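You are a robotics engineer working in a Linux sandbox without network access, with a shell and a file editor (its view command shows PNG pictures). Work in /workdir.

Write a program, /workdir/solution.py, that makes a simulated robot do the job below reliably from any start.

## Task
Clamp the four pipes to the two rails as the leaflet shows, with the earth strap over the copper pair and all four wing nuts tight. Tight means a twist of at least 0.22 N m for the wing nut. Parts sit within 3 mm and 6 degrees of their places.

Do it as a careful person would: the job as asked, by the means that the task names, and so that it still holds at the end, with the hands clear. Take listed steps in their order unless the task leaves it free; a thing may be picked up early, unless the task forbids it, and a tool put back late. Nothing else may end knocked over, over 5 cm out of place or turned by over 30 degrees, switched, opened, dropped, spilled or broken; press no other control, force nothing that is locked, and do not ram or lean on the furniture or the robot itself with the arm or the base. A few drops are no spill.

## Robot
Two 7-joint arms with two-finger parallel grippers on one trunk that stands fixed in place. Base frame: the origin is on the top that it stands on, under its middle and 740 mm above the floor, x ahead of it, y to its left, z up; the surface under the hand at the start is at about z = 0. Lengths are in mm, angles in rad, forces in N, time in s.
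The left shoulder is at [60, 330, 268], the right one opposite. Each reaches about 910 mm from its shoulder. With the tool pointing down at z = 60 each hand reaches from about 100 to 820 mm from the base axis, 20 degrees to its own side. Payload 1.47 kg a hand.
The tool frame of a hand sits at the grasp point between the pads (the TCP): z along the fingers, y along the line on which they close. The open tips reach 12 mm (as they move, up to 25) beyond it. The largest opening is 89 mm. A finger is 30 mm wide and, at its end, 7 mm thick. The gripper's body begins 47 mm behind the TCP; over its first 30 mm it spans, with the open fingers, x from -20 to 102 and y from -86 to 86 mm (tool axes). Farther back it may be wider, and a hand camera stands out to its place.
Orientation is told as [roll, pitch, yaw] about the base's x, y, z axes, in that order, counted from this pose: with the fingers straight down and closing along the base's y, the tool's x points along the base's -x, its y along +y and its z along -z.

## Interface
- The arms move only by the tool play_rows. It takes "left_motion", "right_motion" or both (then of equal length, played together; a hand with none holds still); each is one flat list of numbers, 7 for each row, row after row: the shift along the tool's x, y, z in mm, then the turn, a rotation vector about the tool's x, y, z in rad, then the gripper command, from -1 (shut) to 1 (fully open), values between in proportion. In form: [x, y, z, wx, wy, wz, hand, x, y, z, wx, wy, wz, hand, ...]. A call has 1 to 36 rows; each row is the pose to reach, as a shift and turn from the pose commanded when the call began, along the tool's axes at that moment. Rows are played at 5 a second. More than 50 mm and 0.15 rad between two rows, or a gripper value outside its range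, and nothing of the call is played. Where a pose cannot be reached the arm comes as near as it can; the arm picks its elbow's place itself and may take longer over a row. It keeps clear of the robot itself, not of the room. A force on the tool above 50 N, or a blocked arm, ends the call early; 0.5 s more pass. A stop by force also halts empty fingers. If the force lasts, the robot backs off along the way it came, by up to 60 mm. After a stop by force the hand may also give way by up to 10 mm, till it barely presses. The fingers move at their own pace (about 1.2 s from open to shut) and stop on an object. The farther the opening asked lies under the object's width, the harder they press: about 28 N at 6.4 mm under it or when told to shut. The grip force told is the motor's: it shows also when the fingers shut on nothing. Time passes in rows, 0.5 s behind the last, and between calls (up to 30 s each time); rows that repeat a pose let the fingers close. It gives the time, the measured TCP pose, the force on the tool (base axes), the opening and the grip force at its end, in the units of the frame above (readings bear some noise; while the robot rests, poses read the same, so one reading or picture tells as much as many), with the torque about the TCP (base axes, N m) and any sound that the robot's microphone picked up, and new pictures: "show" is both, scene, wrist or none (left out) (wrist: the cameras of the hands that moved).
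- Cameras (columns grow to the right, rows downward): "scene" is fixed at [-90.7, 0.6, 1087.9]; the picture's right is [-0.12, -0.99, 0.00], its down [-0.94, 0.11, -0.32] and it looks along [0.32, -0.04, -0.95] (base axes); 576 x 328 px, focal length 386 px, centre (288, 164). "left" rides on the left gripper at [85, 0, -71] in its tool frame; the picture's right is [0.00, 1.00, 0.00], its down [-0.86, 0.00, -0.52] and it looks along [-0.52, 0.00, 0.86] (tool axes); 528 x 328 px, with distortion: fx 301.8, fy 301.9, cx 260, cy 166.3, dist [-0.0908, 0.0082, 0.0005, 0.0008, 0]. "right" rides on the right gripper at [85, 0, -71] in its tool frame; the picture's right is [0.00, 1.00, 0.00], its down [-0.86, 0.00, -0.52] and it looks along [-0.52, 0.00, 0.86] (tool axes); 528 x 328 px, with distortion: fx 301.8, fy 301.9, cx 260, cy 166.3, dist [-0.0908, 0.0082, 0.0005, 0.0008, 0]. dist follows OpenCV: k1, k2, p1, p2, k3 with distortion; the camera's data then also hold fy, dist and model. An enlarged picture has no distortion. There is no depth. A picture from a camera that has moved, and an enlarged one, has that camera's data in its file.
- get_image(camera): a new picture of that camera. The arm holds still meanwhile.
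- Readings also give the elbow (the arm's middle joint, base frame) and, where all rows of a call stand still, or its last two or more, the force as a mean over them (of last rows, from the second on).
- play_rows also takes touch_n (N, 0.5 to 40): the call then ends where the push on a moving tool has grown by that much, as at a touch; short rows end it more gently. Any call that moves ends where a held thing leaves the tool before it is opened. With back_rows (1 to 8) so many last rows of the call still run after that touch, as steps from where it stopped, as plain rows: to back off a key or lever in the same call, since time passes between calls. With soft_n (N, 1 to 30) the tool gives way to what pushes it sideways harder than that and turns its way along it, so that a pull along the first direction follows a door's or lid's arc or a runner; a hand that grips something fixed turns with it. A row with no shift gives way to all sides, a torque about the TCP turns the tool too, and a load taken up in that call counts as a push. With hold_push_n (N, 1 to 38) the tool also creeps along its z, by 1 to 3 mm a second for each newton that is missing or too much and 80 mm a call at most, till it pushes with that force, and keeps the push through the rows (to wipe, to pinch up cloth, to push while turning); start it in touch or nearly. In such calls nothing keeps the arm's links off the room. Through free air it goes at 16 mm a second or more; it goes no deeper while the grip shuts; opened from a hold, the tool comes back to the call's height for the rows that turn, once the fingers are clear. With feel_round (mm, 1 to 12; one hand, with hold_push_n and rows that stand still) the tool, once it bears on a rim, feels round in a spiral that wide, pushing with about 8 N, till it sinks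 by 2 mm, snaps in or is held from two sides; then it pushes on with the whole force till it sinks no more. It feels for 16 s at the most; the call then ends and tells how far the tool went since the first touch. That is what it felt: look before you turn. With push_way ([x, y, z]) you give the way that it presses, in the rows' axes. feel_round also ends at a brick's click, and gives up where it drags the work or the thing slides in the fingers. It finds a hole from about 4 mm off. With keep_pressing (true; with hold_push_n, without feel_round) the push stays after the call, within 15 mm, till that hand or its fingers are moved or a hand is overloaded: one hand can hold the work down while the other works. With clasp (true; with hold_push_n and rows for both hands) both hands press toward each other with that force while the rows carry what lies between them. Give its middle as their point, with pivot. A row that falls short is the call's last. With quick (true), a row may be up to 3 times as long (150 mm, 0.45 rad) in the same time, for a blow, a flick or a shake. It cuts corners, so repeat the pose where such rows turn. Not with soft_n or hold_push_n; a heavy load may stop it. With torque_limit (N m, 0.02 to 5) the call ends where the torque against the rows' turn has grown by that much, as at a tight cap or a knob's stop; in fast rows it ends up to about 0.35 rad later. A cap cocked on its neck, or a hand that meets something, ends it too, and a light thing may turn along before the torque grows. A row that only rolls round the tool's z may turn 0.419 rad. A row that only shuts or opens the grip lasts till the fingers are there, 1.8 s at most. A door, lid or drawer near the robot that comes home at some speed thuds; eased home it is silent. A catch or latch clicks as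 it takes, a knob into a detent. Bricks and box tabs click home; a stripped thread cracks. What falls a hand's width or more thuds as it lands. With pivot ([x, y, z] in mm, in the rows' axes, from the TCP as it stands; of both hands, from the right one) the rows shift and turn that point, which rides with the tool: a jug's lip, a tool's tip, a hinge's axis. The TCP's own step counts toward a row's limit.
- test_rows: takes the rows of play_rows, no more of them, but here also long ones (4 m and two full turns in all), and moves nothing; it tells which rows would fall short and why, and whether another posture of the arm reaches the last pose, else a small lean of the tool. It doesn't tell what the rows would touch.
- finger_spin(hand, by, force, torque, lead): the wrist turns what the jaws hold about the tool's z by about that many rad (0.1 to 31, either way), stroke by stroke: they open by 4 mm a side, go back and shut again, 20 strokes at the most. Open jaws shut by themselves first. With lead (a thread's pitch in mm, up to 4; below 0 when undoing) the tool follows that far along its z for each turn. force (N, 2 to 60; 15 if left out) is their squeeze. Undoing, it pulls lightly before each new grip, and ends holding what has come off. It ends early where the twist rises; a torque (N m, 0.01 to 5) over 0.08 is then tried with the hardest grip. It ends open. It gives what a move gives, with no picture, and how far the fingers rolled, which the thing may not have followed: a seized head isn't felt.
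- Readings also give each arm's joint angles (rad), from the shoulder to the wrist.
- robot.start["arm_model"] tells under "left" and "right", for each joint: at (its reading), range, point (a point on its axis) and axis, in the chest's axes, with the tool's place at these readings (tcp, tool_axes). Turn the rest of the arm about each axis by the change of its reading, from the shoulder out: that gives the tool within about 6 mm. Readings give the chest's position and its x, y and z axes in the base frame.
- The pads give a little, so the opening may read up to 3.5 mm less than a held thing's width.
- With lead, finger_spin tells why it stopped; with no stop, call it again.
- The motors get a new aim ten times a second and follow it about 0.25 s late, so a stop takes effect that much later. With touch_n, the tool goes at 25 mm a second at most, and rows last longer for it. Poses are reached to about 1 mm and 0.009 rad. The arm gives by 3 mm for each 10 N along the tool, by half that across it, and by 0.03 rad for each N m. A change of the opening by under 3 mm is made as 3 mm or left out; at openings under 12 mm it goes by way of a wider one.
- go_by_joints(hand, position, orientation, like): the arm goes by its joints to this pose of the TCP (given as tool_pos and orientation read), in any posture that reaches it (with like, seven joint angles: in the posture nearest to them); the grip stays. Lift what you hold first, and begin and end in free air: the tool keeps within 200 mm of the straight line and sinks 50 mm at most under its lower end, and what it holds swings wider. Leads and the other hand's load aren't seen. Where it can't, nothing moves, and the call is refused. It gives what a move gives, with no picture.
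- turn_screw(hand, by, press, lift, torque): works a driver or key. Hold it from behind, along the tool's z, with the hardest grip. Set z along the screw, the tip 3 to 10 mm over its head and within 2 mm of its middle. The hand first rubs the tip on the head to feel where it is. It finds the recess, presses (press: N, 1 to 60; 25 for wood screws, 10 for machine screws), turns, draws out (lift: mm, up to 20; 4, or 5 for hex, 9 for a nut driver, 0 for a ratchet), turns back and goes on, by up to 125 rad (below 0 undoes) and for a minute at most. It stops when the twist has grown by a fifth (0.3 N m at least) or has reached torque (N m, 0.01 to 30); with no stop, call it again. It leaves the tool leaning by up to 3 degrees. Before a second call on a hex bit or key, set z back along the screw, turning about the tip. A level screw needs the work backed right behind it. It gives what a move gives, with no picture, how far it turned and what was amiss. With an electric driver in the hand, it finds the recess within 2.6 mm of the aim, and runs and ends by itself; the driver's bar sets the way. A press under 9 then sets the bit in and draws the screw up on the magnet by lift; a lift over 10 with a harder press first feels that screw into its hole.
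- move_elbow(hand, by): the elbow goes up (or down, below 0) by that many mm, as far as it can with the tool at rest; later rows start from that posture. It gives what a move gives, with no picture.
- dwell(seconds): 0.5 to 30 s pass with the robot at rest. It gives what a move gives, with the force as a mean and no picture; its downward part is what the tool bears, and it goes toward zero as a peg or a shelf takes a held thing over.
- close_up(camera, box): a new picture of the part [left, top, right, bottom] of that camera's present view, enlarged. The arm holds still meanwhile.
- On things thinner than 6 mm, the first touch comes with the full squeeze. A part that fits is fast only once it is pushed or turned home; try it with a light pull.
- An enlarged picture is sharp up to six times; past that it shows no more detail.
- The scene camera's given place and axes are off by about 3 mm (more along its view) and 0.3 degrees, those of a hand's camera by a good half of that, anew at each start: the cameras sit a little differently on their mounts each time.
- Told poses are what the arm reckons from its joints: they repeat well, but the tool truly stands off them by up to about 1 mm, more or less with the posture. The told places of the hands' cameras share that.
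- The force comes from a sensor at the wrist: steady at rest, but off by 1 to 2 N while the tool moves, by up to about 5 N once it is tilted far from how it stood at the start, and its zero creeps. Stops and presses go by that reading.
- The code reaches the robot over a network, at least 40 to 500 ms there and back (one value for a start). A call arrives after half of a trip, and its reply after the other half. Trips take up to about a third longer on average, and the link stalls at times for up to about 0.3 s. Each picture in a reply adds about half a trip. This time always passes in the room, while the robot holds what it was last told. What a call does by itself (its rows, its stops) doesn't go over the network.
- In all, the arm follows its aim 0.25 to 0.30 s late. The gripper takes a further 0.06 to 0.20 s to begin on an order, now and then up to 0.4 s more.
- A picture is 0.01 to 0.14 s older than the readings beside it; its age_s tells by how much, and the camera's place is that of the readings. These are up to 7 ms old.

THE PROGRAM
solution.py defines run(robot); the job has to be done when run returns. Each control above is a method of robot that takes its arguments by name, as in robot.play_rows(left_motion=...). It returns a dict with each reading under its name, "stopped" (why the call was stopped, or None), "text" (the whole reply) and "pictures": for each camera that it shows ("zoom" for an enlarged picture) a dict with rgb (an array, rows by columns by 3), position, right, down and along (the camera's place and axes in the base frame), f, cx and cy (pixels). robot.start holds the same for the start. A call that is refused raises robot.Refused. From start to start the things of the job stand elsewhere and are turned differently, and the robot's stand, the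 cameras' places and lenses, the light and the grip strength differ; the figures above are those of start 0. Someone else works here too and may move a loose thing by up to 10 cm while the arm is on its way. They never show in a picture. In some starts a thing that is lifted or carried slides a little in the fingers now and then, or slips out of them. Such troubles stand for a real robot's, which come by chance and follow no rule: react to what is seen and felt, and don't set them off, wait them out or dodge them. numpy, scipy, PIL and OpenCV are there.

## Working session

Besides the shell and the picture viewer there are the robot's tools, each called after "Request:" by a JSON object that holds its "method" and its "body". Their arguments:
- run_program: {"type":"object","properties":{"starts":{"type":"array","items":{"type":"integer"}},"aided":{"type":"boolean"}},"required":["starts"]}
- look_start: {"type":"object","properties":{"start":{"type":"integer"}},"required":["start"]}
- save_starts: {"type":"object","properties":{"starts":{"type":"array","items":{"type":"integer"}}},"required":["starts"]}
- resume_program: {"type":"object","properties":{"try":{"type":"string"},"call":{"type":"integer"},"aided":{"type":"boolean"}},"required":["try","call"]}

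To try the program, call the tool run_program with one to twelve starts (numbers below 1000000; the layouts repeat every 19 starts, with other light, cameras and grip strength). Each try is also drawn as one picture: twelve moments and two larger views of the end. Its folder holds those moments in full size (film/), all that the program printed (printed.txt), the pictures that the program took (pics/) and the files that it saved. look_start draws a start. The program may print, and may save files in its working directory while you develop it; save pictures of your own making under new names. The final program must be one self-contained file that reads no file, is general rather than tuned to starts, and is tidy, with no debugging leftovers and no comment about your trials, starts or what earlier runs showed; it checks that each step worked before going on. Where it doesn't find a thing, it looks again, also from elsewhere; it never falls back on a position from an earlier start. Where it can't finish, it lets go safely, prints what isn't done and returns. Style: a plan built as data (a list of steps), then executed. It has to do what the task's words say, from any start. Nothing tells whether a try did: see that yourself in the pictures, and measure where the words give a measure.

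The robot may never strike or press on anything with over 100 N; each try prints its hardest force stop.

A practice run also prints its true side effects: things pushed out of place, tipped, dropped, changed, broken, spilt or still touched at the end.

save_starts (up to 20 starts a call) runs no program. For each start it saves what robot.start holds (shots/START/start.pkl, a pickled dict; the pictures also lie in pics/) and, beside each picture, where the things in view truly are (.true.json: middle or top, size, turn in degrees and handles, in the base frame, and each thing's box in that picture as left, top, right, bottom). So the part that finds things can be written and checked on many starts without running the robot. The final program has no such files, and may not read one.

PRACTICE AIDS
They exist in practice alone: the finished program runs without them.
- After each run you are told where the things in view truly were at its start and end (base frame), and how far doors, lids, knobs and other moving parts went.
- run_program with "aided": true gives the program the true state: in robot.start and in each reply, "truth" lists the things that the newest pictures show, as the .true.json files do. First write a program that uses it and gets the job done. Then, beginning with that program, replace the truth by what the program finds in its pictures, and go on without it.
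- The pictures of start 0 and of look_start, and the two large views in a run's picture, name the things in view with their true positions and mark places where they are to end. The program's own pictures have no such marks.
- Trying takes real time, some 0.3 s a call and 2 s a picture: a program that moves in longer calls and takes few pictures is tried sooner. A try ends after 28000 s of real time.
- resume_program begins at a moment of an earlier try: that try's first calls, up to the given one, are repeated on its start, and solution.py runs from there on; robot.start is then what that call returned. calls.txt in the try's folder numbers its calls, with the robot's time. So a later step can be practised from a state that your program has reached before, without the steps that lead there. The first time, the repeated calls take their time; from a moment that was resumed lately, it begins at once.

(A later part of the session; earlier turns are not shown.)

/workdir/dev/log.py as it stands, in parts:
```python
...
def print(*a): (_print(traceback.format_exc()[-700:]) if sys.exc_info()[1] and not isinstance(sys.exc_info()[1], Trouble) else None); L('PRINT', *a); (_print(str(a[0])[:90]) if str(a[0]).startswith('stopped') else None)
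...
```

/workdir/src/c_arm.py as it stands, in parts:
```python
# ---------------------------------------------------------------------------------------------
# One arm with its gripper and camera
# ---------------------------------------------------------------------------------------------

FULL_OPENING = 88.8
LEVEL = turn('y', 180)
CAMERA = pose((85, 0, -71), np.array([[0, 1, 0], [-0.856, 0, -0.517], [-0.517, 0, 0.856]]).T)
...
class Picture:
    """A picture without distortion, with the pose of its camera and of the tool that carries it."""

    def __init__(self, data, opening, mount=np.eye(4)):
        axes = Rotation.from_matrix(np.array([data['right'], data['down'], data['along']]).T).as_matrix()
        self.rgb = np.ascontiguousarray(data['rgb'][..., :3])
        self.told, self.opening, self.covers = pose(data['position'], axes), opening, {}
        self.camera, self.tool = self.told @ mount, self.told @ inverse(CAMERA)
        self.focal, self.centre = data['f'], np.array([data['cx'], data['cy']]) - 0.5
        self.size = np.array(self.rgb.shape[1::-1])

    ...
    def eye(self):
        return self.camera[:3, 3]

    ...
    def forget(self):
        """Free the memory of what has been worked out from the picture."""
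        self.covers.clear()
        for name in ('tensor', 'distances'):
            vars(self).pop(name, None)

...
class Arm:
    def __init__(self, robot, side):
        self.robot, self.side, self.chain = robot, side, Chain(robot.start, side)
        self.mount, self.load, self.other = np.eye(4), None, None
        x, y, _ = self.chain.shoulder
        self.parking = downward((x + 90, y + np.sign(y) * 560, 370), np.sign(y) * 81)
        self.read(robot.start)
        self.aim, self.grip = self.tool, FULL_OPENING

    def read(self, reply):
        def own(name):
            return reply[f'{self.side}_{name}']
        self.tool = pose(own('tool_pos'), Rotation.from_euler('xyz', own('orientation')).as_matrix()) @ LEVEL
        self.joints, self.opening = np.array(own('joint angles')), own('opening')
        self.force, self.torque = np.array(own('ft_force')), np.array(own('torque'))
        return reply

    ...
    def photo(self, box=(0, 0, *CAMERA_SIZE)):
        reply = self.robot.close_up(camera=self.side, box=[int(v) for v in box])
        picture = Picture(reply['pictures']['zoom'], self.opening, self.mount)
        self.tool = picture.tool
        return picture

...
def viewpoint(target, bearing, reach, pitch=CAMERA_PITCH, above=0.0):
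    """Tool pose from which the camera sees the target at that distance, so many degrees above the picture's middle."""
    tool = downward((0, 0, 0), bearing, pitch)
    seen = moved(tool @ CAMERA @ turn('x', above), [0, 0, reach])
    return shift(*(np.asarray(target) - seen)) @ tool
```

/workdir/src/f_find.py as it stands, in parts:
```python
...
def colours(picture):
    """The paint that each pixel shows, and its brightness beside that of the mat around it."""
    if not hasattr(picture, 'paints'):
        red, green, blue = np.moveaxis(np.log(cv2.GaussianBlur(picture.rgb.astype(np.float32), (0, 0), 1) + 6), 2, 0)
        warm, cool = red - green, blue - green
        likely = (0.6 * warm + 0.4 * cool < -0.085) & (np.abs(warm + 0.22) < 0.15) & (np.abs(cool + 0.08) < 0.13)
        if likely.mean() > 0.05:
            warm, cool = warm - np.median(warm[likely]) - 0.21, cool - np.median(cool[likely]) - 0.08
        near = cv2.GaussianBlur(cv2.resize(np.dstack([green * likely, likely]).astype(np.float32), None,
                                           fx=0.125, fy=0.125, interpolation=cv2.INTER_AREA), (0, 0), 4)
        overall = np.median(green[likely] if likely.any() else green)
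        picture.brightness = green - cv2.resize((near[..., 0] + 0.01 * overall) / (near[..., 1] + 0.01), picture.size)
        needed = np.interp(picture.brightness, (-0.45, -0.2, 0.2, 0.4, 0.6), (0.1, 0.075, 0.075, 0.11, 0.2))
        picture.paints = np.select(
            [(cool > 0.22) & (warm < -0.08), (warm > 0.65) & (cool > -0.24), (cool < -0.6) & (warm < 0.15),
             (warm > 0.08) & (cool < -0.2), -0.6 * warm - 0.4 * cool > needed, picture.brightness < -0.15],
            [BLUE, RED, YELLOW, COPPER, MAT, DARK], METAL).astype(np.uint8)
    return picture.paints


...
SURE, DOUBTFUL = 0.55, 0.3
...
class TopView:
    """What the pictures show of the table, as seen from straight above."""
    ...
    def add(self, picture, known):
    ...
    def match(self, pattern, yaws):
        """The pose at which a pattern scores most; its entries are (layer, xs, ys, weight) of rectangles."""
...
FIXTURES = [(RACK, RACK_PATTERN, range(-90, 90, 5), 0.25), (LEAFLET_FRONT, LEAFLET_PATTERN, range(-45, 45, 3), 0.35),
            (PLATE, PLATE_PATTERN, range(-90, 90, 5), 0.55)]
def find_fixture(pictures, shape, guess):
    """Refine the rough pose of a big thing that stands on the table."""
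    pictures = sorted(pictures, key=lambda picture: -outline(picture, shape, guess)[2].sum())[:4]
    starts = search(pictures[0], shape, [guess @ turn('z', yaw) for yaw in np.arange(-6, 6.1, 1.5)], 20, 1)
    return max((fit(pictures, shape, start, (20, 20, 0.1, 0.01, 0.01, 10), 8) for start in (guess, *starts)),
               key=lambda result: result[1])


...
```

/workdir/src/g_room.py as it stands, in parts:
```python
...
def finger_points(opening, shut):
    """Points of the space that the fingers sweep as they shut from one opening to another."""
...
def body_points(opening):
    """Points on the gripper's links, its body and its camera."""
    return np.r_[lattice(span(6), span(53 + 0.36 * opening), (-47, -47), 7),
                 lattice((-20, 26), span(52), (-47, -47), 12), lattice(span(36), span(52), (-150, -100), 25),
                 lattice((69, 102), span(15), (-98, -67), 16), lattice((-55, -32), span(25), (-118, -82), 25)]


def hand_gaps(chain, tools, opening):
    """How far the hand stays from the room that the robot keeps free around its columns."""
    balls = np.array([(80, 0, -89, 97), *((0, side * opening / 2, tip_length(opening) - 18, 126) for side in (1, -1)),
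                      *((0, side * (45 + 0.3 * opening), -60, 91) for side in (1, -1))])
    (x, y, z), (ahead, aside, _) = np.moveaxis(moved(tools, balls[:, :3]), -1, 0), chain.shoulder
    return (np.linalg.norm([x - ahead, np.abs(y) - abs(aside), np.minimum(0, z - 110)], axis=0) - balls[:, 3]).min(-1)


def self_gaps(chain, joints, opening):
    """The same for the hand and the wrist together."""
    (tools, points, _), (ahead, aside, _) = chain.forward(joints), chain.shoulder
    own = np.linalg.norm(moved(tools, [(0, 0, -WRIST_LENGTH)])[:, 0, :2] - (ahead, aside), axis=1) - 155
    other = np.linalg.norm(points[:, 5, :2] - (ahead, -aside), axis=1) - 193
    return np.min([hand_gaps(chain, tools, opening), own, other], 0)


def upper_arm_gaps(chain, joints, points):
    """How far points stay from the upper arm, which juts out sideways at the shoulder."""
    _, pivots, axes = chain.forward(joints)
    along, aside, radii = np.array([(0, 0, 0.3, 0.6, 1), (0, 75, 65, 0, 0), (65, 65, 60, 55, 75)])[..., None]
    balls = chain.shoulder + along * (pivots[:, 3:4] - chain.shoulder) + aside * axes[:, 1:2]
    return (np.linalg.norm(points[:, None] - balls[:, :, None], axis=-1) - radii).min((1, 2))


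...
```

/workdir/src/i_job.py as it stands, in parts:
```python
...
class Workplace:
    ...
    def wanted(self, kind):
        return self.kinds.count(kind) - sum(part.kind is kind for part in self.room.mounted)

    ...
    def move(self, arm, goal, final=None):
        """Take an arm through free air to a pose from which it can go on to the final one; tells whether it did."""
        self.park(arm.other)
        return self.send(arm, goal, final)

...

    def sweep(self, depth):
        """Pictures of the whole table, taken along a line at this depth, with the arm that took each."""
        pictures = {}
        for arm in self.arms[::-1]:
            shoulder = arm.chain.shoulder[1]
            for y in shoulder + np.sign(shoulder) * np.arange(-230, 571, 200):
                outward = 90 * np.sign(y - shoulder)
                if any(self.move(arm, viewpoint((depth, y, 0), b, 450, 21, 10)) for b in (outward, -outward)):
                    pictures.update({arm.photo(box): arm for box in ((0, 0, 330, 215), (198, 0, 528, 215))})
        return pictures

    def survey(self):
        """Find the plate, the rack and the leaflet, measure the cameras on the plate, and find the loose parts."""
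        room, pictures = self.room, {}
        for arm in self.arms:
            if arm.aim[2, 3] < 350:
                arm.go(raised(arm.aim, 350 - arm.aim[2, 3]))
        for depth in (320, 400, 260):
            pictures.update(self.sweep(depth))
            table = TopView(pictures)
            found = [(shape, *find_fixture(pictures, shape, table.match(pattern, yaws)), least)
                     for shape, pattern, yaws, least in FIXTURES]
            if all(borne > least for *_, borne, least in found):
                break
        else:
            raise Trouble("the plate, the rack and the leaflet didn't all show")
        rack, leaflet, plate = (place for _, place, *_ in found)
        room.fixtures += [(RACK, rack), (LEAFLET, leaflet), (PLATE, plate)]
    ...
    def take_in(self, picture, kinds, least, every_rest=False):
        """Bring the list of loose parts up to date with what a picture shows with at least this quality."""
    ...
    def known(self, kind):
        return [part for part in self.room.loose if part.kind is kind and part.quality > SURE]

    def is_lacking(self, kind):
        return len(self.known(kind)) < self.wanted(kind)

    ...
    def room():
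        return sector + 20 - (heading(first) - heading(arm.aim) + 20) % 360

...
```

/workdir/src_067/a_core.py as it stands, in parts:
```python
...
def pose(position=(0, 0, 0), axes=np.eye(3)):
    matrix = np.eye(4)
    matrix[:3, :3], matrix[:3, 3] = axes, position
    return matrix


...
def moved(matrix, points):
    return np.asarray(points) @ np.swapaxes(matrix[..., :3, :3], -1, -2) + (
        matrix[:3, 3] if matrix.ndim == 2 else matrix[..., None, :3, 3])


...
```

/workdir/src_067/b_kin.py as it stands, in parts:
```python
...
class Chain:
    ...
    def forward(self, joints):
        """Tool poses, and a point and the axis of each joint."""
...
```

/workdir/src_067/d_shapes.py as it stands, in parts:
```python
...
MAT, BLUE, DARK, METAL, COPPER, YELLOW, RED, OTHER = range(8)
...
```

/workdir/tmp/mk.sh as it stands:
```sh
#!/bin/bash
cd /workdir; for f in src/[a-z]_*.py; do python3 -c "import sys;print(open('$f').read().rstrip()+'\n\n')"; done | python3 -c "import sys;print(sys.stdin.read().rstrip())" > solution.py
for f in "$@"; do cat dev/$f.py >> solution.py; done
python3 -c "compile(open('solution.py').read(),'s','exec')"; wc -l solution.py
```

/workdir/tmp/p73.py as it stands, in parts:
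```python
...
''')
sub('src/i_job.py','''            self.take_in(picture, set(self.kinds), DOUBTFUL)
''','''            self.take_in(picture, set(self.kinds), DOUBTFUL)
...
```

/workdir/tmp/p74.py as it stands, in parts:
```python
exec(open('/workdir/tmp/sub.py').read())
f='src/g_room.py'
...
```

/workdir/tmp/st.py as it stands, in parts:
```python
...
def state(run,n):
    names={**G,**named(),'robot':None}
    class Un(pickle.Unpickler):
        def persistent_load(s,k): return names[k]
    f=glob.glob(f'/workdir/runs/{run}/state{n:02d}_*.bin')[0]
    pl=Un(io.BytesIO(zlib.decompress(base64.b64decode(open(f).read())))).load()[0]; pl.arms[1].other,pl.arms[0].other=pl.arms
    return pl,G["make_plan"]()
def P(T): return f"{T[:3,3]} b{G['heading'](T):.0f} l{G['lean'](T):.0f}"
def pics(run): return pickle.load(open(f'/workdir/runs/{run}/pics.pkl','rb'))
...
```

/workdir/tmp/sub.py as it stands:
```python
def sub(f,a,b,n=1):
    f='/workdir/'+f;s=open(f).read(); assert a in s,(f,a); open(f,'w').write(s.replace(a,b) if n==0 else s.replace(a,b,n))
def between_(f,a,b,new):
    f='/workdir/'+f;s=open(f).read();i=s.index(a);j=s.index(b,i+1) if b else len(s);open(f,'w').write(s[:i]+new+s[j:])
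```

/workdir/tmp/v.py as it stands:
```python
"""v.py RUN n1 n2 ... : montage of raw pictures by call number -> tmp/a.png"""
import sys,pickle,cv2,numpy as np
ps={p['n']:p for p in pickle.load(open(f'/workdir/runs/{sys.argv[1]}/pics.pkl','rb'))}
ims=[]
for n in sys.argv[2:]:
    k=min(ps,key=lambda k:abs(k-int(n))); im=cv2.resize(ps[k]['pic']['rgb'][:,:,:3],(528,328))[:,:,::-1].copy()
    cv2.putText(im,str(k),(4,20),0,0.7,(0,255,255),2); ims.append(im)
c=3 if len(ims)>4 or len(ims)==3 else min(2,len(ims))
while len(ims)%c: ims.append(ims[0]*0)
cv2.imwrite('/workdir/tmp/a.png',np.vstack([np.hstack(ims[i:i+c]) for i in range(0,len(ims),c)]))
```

View /workdir/tmp/a.png

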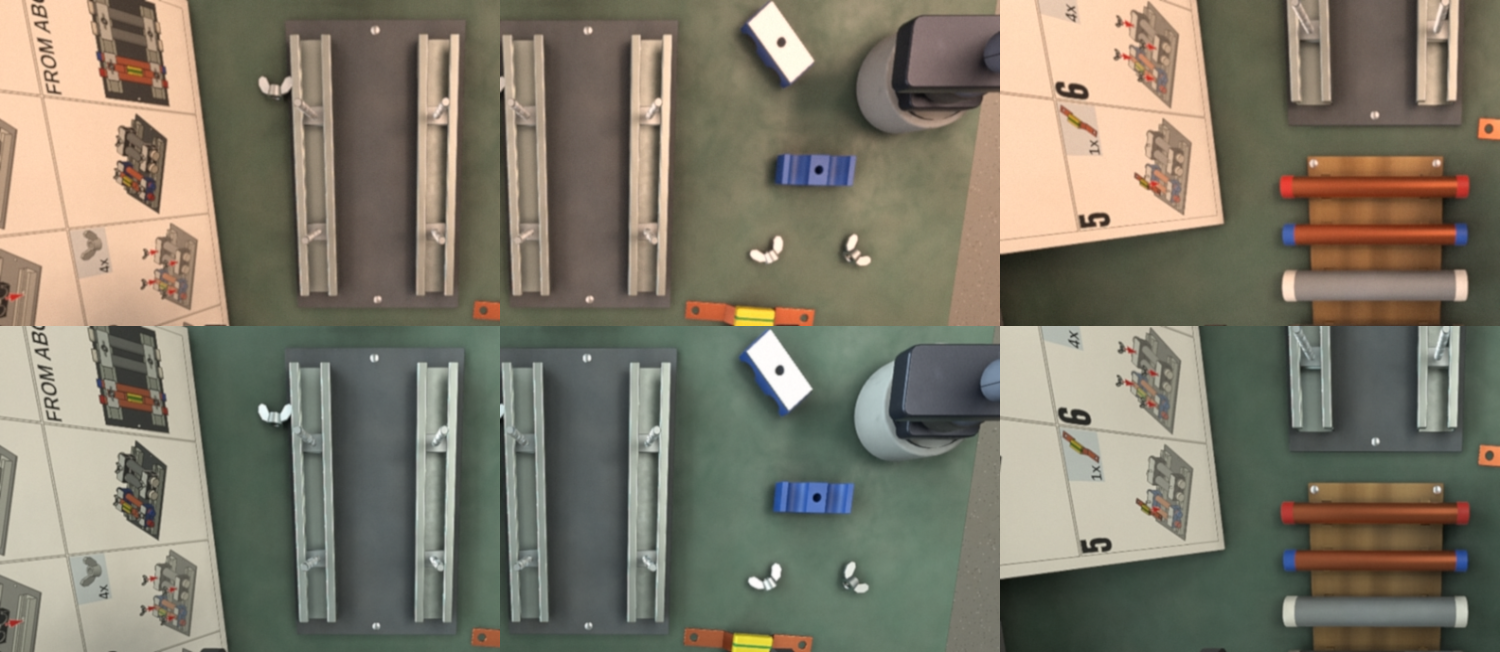

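```bash
cd /workdir/tmp; cat > cast.py <<'E'
from st import *
import os
def chroma(rgb):
    red, green, blue = np.moveaxis(np.log(cv2.GaussianBlur(rgb[...,:3].astype(np.float32), (0, 0), 1) + 6), 2, 0)
    return red-green, blue-green, green
def tint(rgbs):
    w,c,g=np.concatenate([np.array(chroma(r))[:,::4,::4].reshape(3,-1) for r in rgbs],1)
    gr=0.6*w+0.4*c
    lo,hi=np.percentile(gr,(5,25)); m=(gr>lo)&(gr<hi)
    t0=np.array([np.median(w[m]),np.median(c[m])]); t=t0
    for _ in range(3):
        m=(np.abs(w-t[0])<0.09)&(np.abs(c-t[1])<0.09); t=np.array([np.median(w[m]),np.median(c[m])])
    return t0,t,m.mean(),np.exp(np.median(g[m]))
seen=set(); out=[]
for f in sorted(glob.glob('/workdir/runs/0[5-9]*_start*/pics.pkl'))[::-1]:
    run=f.split('/')[-2]; s=int(run.split('start')[1])
    if s in seen: continue
    try: ps=pics(run)
    except Exception: continue
    if len(ps)<20 or ps[0]['n']>12: continue
    seen.add(s)
    for side in ('left','right'):
        r=[p['pic']['rgb'] for p in ps[:20] if p['side']==side]
        if not r: continue
        t0,t,share,g=tint(r)
        out.append((run,side,*t0,*t,share,g))
pickle.dump(out,open('cast.pkl','wb'))
a=np.array([o[2:] for o in out]); np.set_printoptions(precision=3)
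print(len(a)); print('mean',a.mean(0)); print('std',a.std(0)); print('min',a.min(0)); print('max',a.max(0))
k=0.6*a[:,2]+0.4*a[:,3]
for i in [*np.argsort(-k)[:10],*np.argsort(k)[:4],*np.argsort(-a[:,3])[:3],*np.argsort(a[:,3])[:3]]: print(out[i][:2],a[i],round(k[i],3))
E
time python3 cast.py
```

```text
160
mean [ -0.206  -0.107  -0.192  -0.103   0.582 112.133]
std [ 0.041  0.036  0.04   0.035  0.158 17.588]
min [-0.338 -0.221 -0.319 -0.216  0.326 78.778]
max [ -0.03    0.013  -0.012   0.014   0.787 181.507]
('072_start195', 'left') [ -0.03   -0.221  -0.012  -0.216   0.675 103.037] -0.094
('072_start171', 'right') [-0.102 -0.146 -0.092 -0.143  0.422 98.315] -0.113
('062_start118', 'left') [ -0.135  -0.129  -0.113  -0.124   0.681 112.095] -0.117
('067_start149', 'right') [ -0.154  -0.096  -0.138  -0.093   0.593 109.268] -0.12
('063_start124', 'right') [ -0.128  -0.137  -0.117  -0.133   0.461 107.568] -0.124
('068_start170', 'right') [ -0.123  -0.153  -0.108  -0.149   0.509 102.568] -0.124
('053_start15', 'right') [ -0.173  -0.097  -0.152  -0.086   0.635 133.443] -0.126
('050_start17', 'right') [ -0.143  -0.129  -0.127  -0.125   0.639 124.052] -0.126
('070_start164', 'left') [-0.153 -0.122 -0.134 -0.119  0.723 78.778] -0.128
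('064_start133', 'right') [-0.178 -0.073 -0.17  -0.067  0.422 94.562] -0.129
('063_start130', 'right') [ -0.318  -0.069  -0.301  -0.068   0.593 139.464] -0.208
('050_start11', 'left') [ -0.231  -0.17   -0.213  -0.161   0.679 155.714] -0.192
('063_start130', 'left') [ -0.281  -0.096  -0.255  -0.092   0.779 108.665] -0.19
('072_start214', 'right') [-0.243 -0.12  -0.236 -0.12   0.381 97.677] -0.189
('064_start135', 'left') [ -0.338   0.013  -0.319   0.014   0.666 119.741] -0.186
('064_start133', 'left') [ -0.268  -0.03   -0.246  -0.027   0.707 104.622] -0.159
('070_start190', 'right') [ -0.214  -0.041  -0.206  -0.04    0.419 119.583] -0.14
('072_start195', 'left') [ -0.03   -0.221  -0.012  -0.216   0.675 103.037] -0.094
('071_start160', 'right') [ -0.12   -0.196  -0.107  -0.195   0.468 102.145] -0.142
('067_start148', 'right') [ -0.121  -0.198  -0.102  -0.192   0.642 134.744] -0.138
real	0m6.682s
user	0m4.052s
sys	0m2.394s
```

```bash
cd /workdir; grep -n "slippery" src/*.py | head; grep -n "colours(\|Picture(" src/*.py dev/log.py tmp/sv.py | cut -c1-160; cat tmp/sv.py; cut -c1-200 runs/072_start176/log.txt | awk -F'[][|]' '$3>=92 && $3<=110'; sed -n 100,110p runs/072_start176/calls.txt
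```

```text
src/h_grasp.py:11:    A touchy grip suffers more when the hand leans; slippery is what a lean of over 25 degrees costs besides.
src/h_grasp.py:22:    slippery: float = 0.0
src/h_grasp.py:51:          *(Grip((side * 0.66, 0, -0.75), 31.7, 17, 2, 9, (0, 7, -7), (-side * 3.3, 0, 11.2), 6, slippery=14)
src/h_grasp.py:150:        costs += grip.slippery * (np.hypot(*choices[:, 2:].T) > 25)
src/c_arm.py:181:        picture = Picture(reply['pictures']['zoom'], self.opening, self.mount)
src/f_find.py:6:def colours(picture):
src/f_find.py:114:    paints, faces = colours(picture), shape.draw(picture, place)
src/f_find.py:194:    paints = colours(picture)
src/f_find.py:230:        self.shares[rows[seen], columns[seen], colours(picture)[v, u]] += weight
src/f_find.py:232:        covered = sum((picture.cover(*thing) >= 0 for thing in picture.shown(known)), colours(picture) == MAT)
src/f_find.py:313:    return drawn.any() and (colours(picture)[around] != MAT).sum() < 0.2 * drawn.sum()
tmp/sv.py:9:        q=Picture(p['pic'],p['opening'])
tmp/sv.py:25:        q=Picture(p['pic'],p['opening'])
"""offline survey replay"""
from st import *
import re
def load(run,noise=None):
    ps=pics(run); t=open(f'/workdir/runs/{run}/log.txt').read()
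    nr=int(re.search(r'\|(\d+)\] cal right',t)[1]); nl=int(re.search(r'\|(\d+)\] cal left',t)[1])
    ps=[p for p in ps if p['n']<=nl]
    def mk(p):
        q=Picture(p['pic'],p['opening'])
        if noise: q.told=q.camera=q.told@noise[p['side']]
        q.side=p['side']; return q
    f0=ps[0]['pic']['f']
    sweep=[mk(p) for p in ps if abs(p['pic']['f']-f0)<5]
    cal={s:[mk(p) for p in ps if abs(p['pic']['f']-f0)>=5 and p['side']==s] for s in ('right','left')}
    return sweep,cal
def workplace():
    class Fake: start=pickle.load(open(f'/workdir/shots/0/start.pkl','rb'))
    return Workplace(Fake,[st.kind for st in make_plan() if st.fetch])
def six(T): v=between(np.eye(4),T); return np.r_[v[:3],np.degrees(v[3:])].round(2).tolist()
import os
STARTS=sorted(int(f[:-4]) for f in os.listdir('/workdir/tmp/svs'))
def loads(s,noise=None):
    ps=pickle.load(open(f'/workdir/tmp/svs/{s}.pkl','rb'))
    def mk(p):
        q=Picture(p['pic'],p['opening'])
        if noise: q.told=q.camera=q.told@noise[p['side']]
        q.side=p['side']; return q
    f0=ps[0]['pic']['f']
    return [mk(p) for p in ps if abs(p['pic']['f']-f0)<5],{s:[mk(p) for p in ps if abs(p['pic']['f']-f0)>=5 and p['side']==s] for s in ('right','left')}
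PLATE_AT={0:(340,-10),1:(340,190),2:(340,190),3:(340,-10),4:(340,190),5:(340,90),6:(290,-260),7:(340,90),8:(340,-110),9:(340,190),10:(340,-60),11:(340,190),12:(340,-110),13:(340,190),14:(340,-210),15:(340,-410),16:(340,-310),17:(340,-410),18:(340,-210)}
[167|92] PRINT trouble the earth strap isn't where it was seen
[167|92] SEARCH earth strap [149.9 248.    9.7] {}
[176|94]     play r {'touch_n': 4} [229.7 224.3 190.7] F [ 0.3 -0.3  0.2] Tz 0.0 w 38.0 q7 1.21 
[176|94]   SLIPPED OUT to [229.7 224.7 191.1] b-4 l10
[192|101] found [110. 212.] q0.84 u1.0
[199|104]    test right hand would fall short: row 1 (row 1: the arm would meet the robot's body; short by 643.0 mm and 0.716 rad; another posture of the arm reaches the last pose)
[207|107] PRINT LEANT: stopped (left hand): the arm was blocked (arm near the other arm) [1.302, 0.229, 0.061, 1.609, 0.18, 1.347, 1.443]
[207|107]     go_b r  [132.4 201.3 280.2] F [ 0.2 -0.1 -5.6] Tz 0.0 w 38.0 q7 1.443 ['stopped (left hand): the arm was blocked (arm near the other arm)']
[210|109] inspect earth strap [110.  213.    9.8] moved [ 0.   0.8 -0.2] q0.82 up1.00 
[210|110]    test right hand would fall short: row 1, 2, 3, 4 (row 1: the arm would meet the other arm; short by 10.0 mm and 0.0 rad; another posture of the arm reaches the last pose)
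100 191.5 s go_by_joints
101 191.8 s close_up
102 195.8 s go_by_joints
103 199.2 s go_by_joints
104 199.5 s test_rows
105 203.0 s go_by_joints
106 205.6 s go_by_joints
107 207.0 s go_by_joints
108 209.7 s go_by_joints
109 209.9 s close_up
110 210.6 s test_rows
```

```bash
cd /workdir/tmp; cat > t6.py <<'E'
from st import *
place,plan=state('072_start176',0)
L,R=place.arms
lj=np.array([[-1.374, 0.358, -0.051, 1.171, 0.017, 1.611, -0.01]])
rj=np.array([[1.302, 0.229, 0.061, 1.609, 0.18, 1.347, 1.443]])
T,pts,ax=R.chain.forward(rj); print(P(T[0])); print(pts[0]); 
_,lp,la=L.chain.forward(lj); print(lp[0][:4],la[0][1])
print('body',upper_arm_gaps(L.chain,lj,moved(T,body_points(38))),'fingers',upper_arm_gaps(L.chain,lj,moved(T,finger_points(38,38))))
print('flange',upper_arm_gaps(L.chain,lj,moved(T,[(0,0,-190)])),'wrist',upper_arm_gaps(L.chain,lj,moved(T,[(0,0,-247)])), upper_arm_gaps(L.chain,lj,pts[:,5:6]))
print('hand gaps',hand_gaps(R.chain,T,38),self_gaps(R.chain,rj,38))
E
python3 t6.py; grep -h "LEANT" ../runs/0[5-7]*/log.txt | cut -c1-170; python3 v.py 2>/dev/null; ls ../runs/072_start176/film
```

```text
[131.9 201.4 280. ] b-7 l11
[[  60.  -329.9  267.9]
 [  60.  -329.9  267.9]
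 [  77.7 -265.7  553.3]
 [  88.1 -215.6  541.4]
 [ 160.7  127.5  525.8]
 [ 160.7  127.5  525.8]
 [ 160.8  201.2  427. ]]
[[ 59.8 330.1 267.9]
 [ 59.8 330.1 267.9]
 [ 79.8 430.8 542.3]
 [ 86.8 479.5 523.9]] [-1.   0.2  0. ]
body [53.] fingers [50.5]
flange [186.6] wrist [207.1] [266.7]
hand gaps [5.8] [5.8]
[523|346] PRINT LEANT: the left upper arm leant on something, up to 21 N [1.325, 0.073, 0.087, 2.224, 0.101, 0.511, 0.14]
[524|347] PRINT LEANT: stopped (right hand): the arm was blocked (arm near the other arm) [1.325, 0.073, 0.089, 2.227, 0.101, 0.506, 0.141]
[524|348] PRINT LEANT: stopped (left hand): the arm was blocked (arm near the other arm) [1.323, 0.073, 0.091, 2.227, 0.101, 0.506, 0.141]
[207|107] PRINT LEANT: stopped (left hand): the arm was blocked (arm near the other arm) [1.302, 0.229, 0.061, 1.609, 0.18, 1.347, 1.443]
00_0s.png
01_18s.png
02_40s.png
03_59s.png
04_79s.png
05_97s.png
06_132s.png
07_155s.png
08_186s.png
09_222s.png
10_276s.png
11_322s.png
```

```bash
cd /workdir/tmp; cat > ed.py <<'E'
exec(open('/workdir/tmp/sub.py').read())
between_('src/f_find.py','def colours(picture):','        near = cv2.GaussianBlur(','''def hues(picture):
    """For each pixel the logarithms of red over green, of blue over green, and of green."""
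    red, green, blue = np.moveaxis(np.log(cv2.GaussianBlur(picture.rgb.astype(np.float32), (0, 0), 1) + 6), 2, 0)
    return np.array([red - green, blue - green, green])


def colour_cast(pictures):
    """How far a camera shifts the hue of the mat, which is the greenest of the large things in these pictures."""
    samples = np.concatenate([hues(picture)[:2, ::4, ::4].reshape(2, -1).T for picture in pictures])
    ranked = samples[np.argsort(samples @ (0.6, 0.4))]
    hue = np.median(ranked[len(ranked) // 20:len(ranked) // 4], 0)
    return np.median(samples[np.abs(samples - hue).max(1) < 0.09], 0) - MAT_HUE


def colours(picture):
    """The paint that each pixel shows, and its brightness beside that of the mat around it."""
    if not hasattr(picture, 'paints'):
        warm, cool, green = hues(picture) - np.float32([*picture.cast, 0])[:, None, None]
        likely = (0.6 * warm + 0.4 * cool < -0.085) & (np.abs(warm + 0.22) < 0.15) & (np.abs(cool + 0.08) < 0.13)
        if likely.mean() > 0.05:
            warm, cool = warm - np.median(warm[likely]) + MAT_HUE[0], cool - np.median(cool[likely]) + MAT_HUE[1]
''')
sub('src/f_find.py','''# ---------------------------------------------------------------------------------------------


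def hues''','''# ---------------------------------------------------------------------------------------------

MAT_HUE = -0.21, -0.08


def hues''')
sub('src/c_arm.py','def __init__(self, data, opening, mount=np.eye(4)):','def __init__(self, data, opening, mount=np.eye(4), cast=(0, 0)):')
sub('src/c_arm.py',"self.told, self.opening, self.covers = pose(data['position'], axes), opening, {}","self.told, self.opening, self.cast, self.covers = pose(data['position'], axes), opening, cast, {}")
sub('src/c_arm.py',"self.mount, self.load, self.other = np.eye(4), None, None","self.mount, self.cast, self.load, self.other = np.eye(4), (0, 0), None, None")
sub('src/c_arm.py',"self.opening, self.mount)","self.opening, self.mount, self.cast)")
between_('src/i_job.py','    def sweep(self, depth):','    def survey(self):','''    def sweep(self, arm, depth):
        """Pictures of the arm's half of the table, taken along a line at this depth; they show its camera's cast."""
        shoulder, pictures = arm.chain.shoulder[1], []
        for y in shoulder + np.sign(shoulder) * np.arange(-230, 571, 200):
            outward = 90 * np.sign(y - shoulder)
            if any(self.move(arm, viewpoint((depth, y, 0), b, 450, 21, 10)) for b in (outward, -outward)):
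                pictures += [arm.photo(box) for box in ((0, 0, 330, 215), (198, 0, 528, 215))]
        if pictures:
            arm.cast = colour_cast(pictures)
        for picture in pictures:
            picture.cast = arm.cast
        return pictures

''')
sub('src/i_job.py',"            pictures.update(self.sweep(depth))\n","            pictures.update({picture: arm for arm in self.arms[::-1] for picture in self.sweep(arm, depth)})\n")
E
python3 ed.py; cat > svall.py <<'E'
"""offline: parts found in the sweep pictures of runs, with and without the cast, and with extra casts"""
from st import *
from multiprocessing import Pool
import os
def one(a):
    run,mode=a
    place,plan=state(run,0); ps=pics(run); f0=ps[0]['pic']['f']; room=place.room
    ref=[(p.kind,p.middle) for p in room.loose if p.quality>SURE]
    room.loose=[]; pictures=[]
    for arm in place.arms[::-1]:
        mine=[]
        for p in ps[:20]:
            if p['side']==arm.side and abs(p['pic']['f']-f0)<5:
                d=dict(p['pic'])
                if mode not in ('old','new'): d['rgb']=np.clip(d['rgb'][...,:3]*np.exp([mode[0],0,mode[1]])*np.exp(-max(0,*mode)/2),0,255).astype(np.uint8)
                mine.append(Picture(d,p['opening'],arm.mount))
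        if mode!='old':
            c=colour_cast(mine)
            for p in mine: p.cast=c
        pictures+=mine
    table=TopView(pictures)
    fx=[find_fixture(pictures,shape,table.match(pattern,yaws))[1] for shape,pattern,yaws,least in FIXTURES]
    for p in pictures: place.take_in(p,set(place.kinds),DOUBTFUL); p.forget()
    sure=[p for p in room.loose if p.quality>SURE]
    lack=[k.name for k in set(place.kinds) if place.is_lacking(k)]
    extra=[k.name for k in set(place.kinds) if len(place.known(k))>place.wanted(k)]
    return f"{run} {mode} fix {np.round(fx,2).tolist()} sure {len(sure)} meanq {np.mean([p.quality for p in sure]):.3f} minq {min(p.quality for p in sure):.2f} lack {lack} extra {extra}"
if __name__=='__main__':
    with Pool(2) as p:
        for o in p.imap(one,[(r,m) for r in sys.argv[2:] for m in eval(sys.argv[1])]): print(o,flush=True)
E
OMP_NUM_THREADS=1 python3 svall.py "['old','new']" 072_start195 072_start171 063_start130 064_start135 067_start148 071_start160 062_start118
```

```text
072_start195 old fix [0.65, 0.87, 0.94] sure 12 meanq 0.875 minq 0.69 lack ['small saddle', 'earth strap', 'wing nut'] extra []
072_start195 new fix [0.65, 0.87, 0.95] sure 17 meanq 0.881 minq 0.61 lack [] extra []
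072_start171 old fix [0.74, 0.94, 0.92] sure 17 meanq 0.914 minq 0.85 lack [] extra []
072_start171 new fix [0.74, 0.94, 0.92] sure 17 meanq 0.913 minq 0.85 lack [] extra []
063_start130 old fix [0.63, 1.0, 0.98] sure 18 meanq 0.905 minq 0.61 lack [] extra ['wing nut']
063_start130 new fix [0.63, 1.0, 0.98] sure 18 meanq 0.905 minq 0.60 lack [] extra ['wing nut']
064_start135 old fix [0.73, 0.87, 0.95] sure 17 meanq 0.921 minq 0.83 lack [] extra []
064_start135 new fix [0.73, 0.87, 0.95] sure 17 meanq 0.921 minq 0.83 lack [] extra []
067_start148 old fix [0.7, 0.93, 0.95] sure 17 meanq 0.935 minq 0.89 lack [] extra []
067_start148 new fix [0.7, 0.93, 0.95] sure 17 meanq 0.937 minq 0.89 lack [] extra []
071_start160 old fix [0.65, 0.98, 0.94] sure 17 meanq 0.881 minq 0.78 lack [] extra []
071_start160 new fix [0.65, 0.98, 0.94] sure 17 meanq 0.880 minq 0.78 lack [] extra []
062_start118 old fix [0.74, 0.89, 0.96] sure 17 meanq 0.915 minq 0.81 lack [] extra []
062_start118 new fix [0.74, 0.89, 0.96] sure 17 meanq 0.914 minq 0.81 lack [] extra []
```

```bash
cd /workdir/tmp; OMP_NUM_THREADS=1 python3 svall.py "[(0.3,-0.25),(-0.25,0.25),(0.15,0.15),(-0.15,-0.15)]" 067_start148 064_start135; cat > t7.py <<'E'
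from st import *
ps=pics('072_start195'); mine=[Picture(p['pic'],p['opening']) for p in ps[10:20]]
c=colour_cast(mine); print(c)
pal=np.zeros((8,3),np.uint8)
for k,v in ((MAT,(0,120,0)),(METAL,(220,220,220)),(DARK,(30,30,30)),(BLUE,(0,0,255)),(RED,(255,0,0)),(YELLOW,(255,255,0)),(COPPER,(220,120,40))): pal[k]=v
rows=[]
for i in (1,3,5):
    p=mine[i]; p.cast=c; rows.append(np.vstack([p.rgb,pal[colours(p)]]))
cv2.imwrite('a.png',np.hstack(rows)[...,::-1])
E
python3 t7.py
```

```text
067_start148 (0.3, -0.25) fix [0.72, 0.93, 0.94] sure 17 meanq 0.929 minq 0.87 lack [] extra []
067_start148 (-0.25, 0.25) fix [0.68, 0.93, 0.95] sure 17 meanq 0.938 minq 0.90 lack [] extra []
067_start148 (0.15, 0.15) fix [0.7, 0.93, 0.94] sure 17 meanq 0.933 minq 0.88 lack [] extra []
067_start148 (-0.15, -0.15) fix [0.69, 0.94, 0.95] sure 17 meanq 0.938 minq 0.90 lack [] extra []
064_start135 (0.3, -0.25) fix [0.74, 0.87, 0.95] sure 17 meanq 0.917 minq 0.83 lack [] extra []
064_start135 (-0.25, 0.25) fix [0.73, 0.87, 0.95] sure 17 meanq 0.915 minq 0.79 lack [] extra []
064_start135 (0.15, 0.15) fix [0.73, 0.87, 0.95] sure 17 meanq 0.919 minq 0.83 lack [] extra []
064_start135 (-0.15, -0.15) fix [0.73, 0.87, 0.96] sure 17 meanq 0.922 minq 0.83 lack [] extra []
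[ 0.2 -0.1]
```

View /workdir/tmp/a.png

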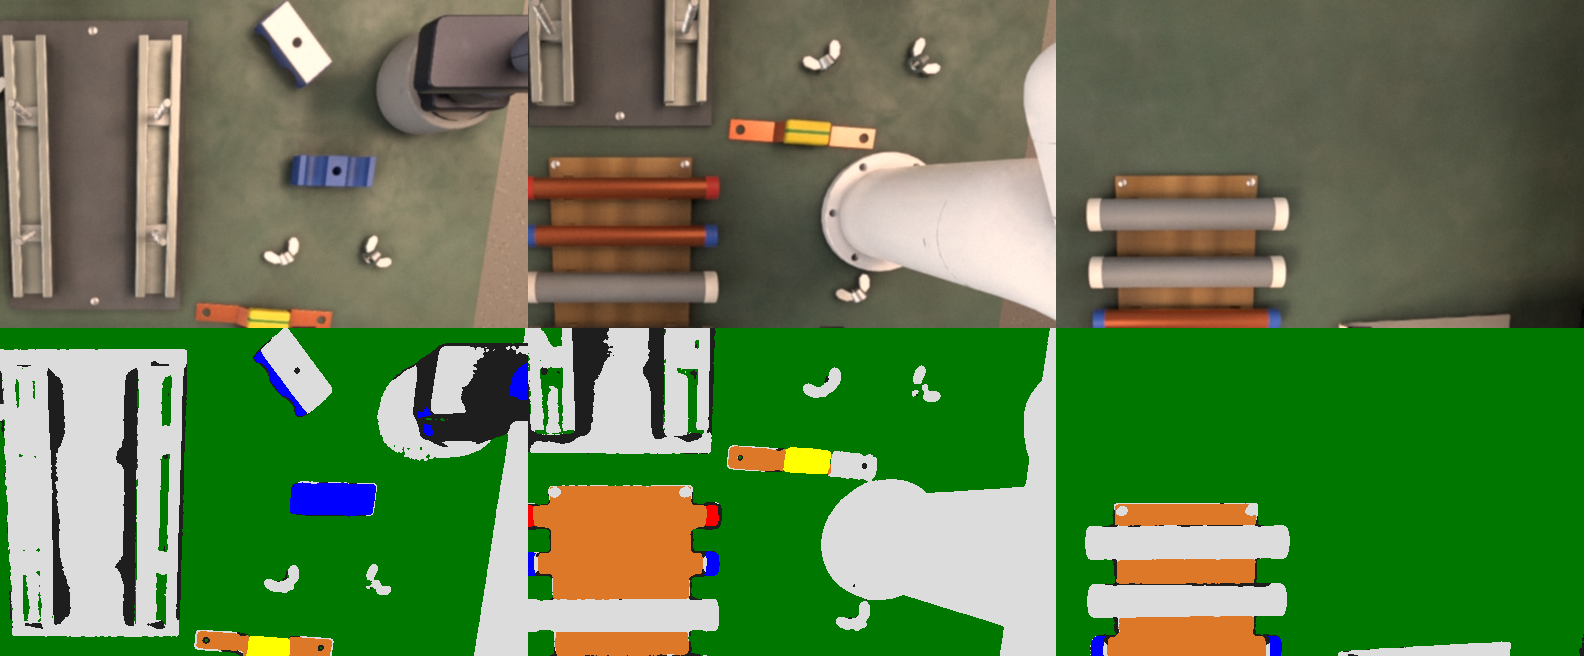

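```bash
cd /workdir; tmp/mk.sh log; cp -r src src_073
```

```text
2671 solution.py
```

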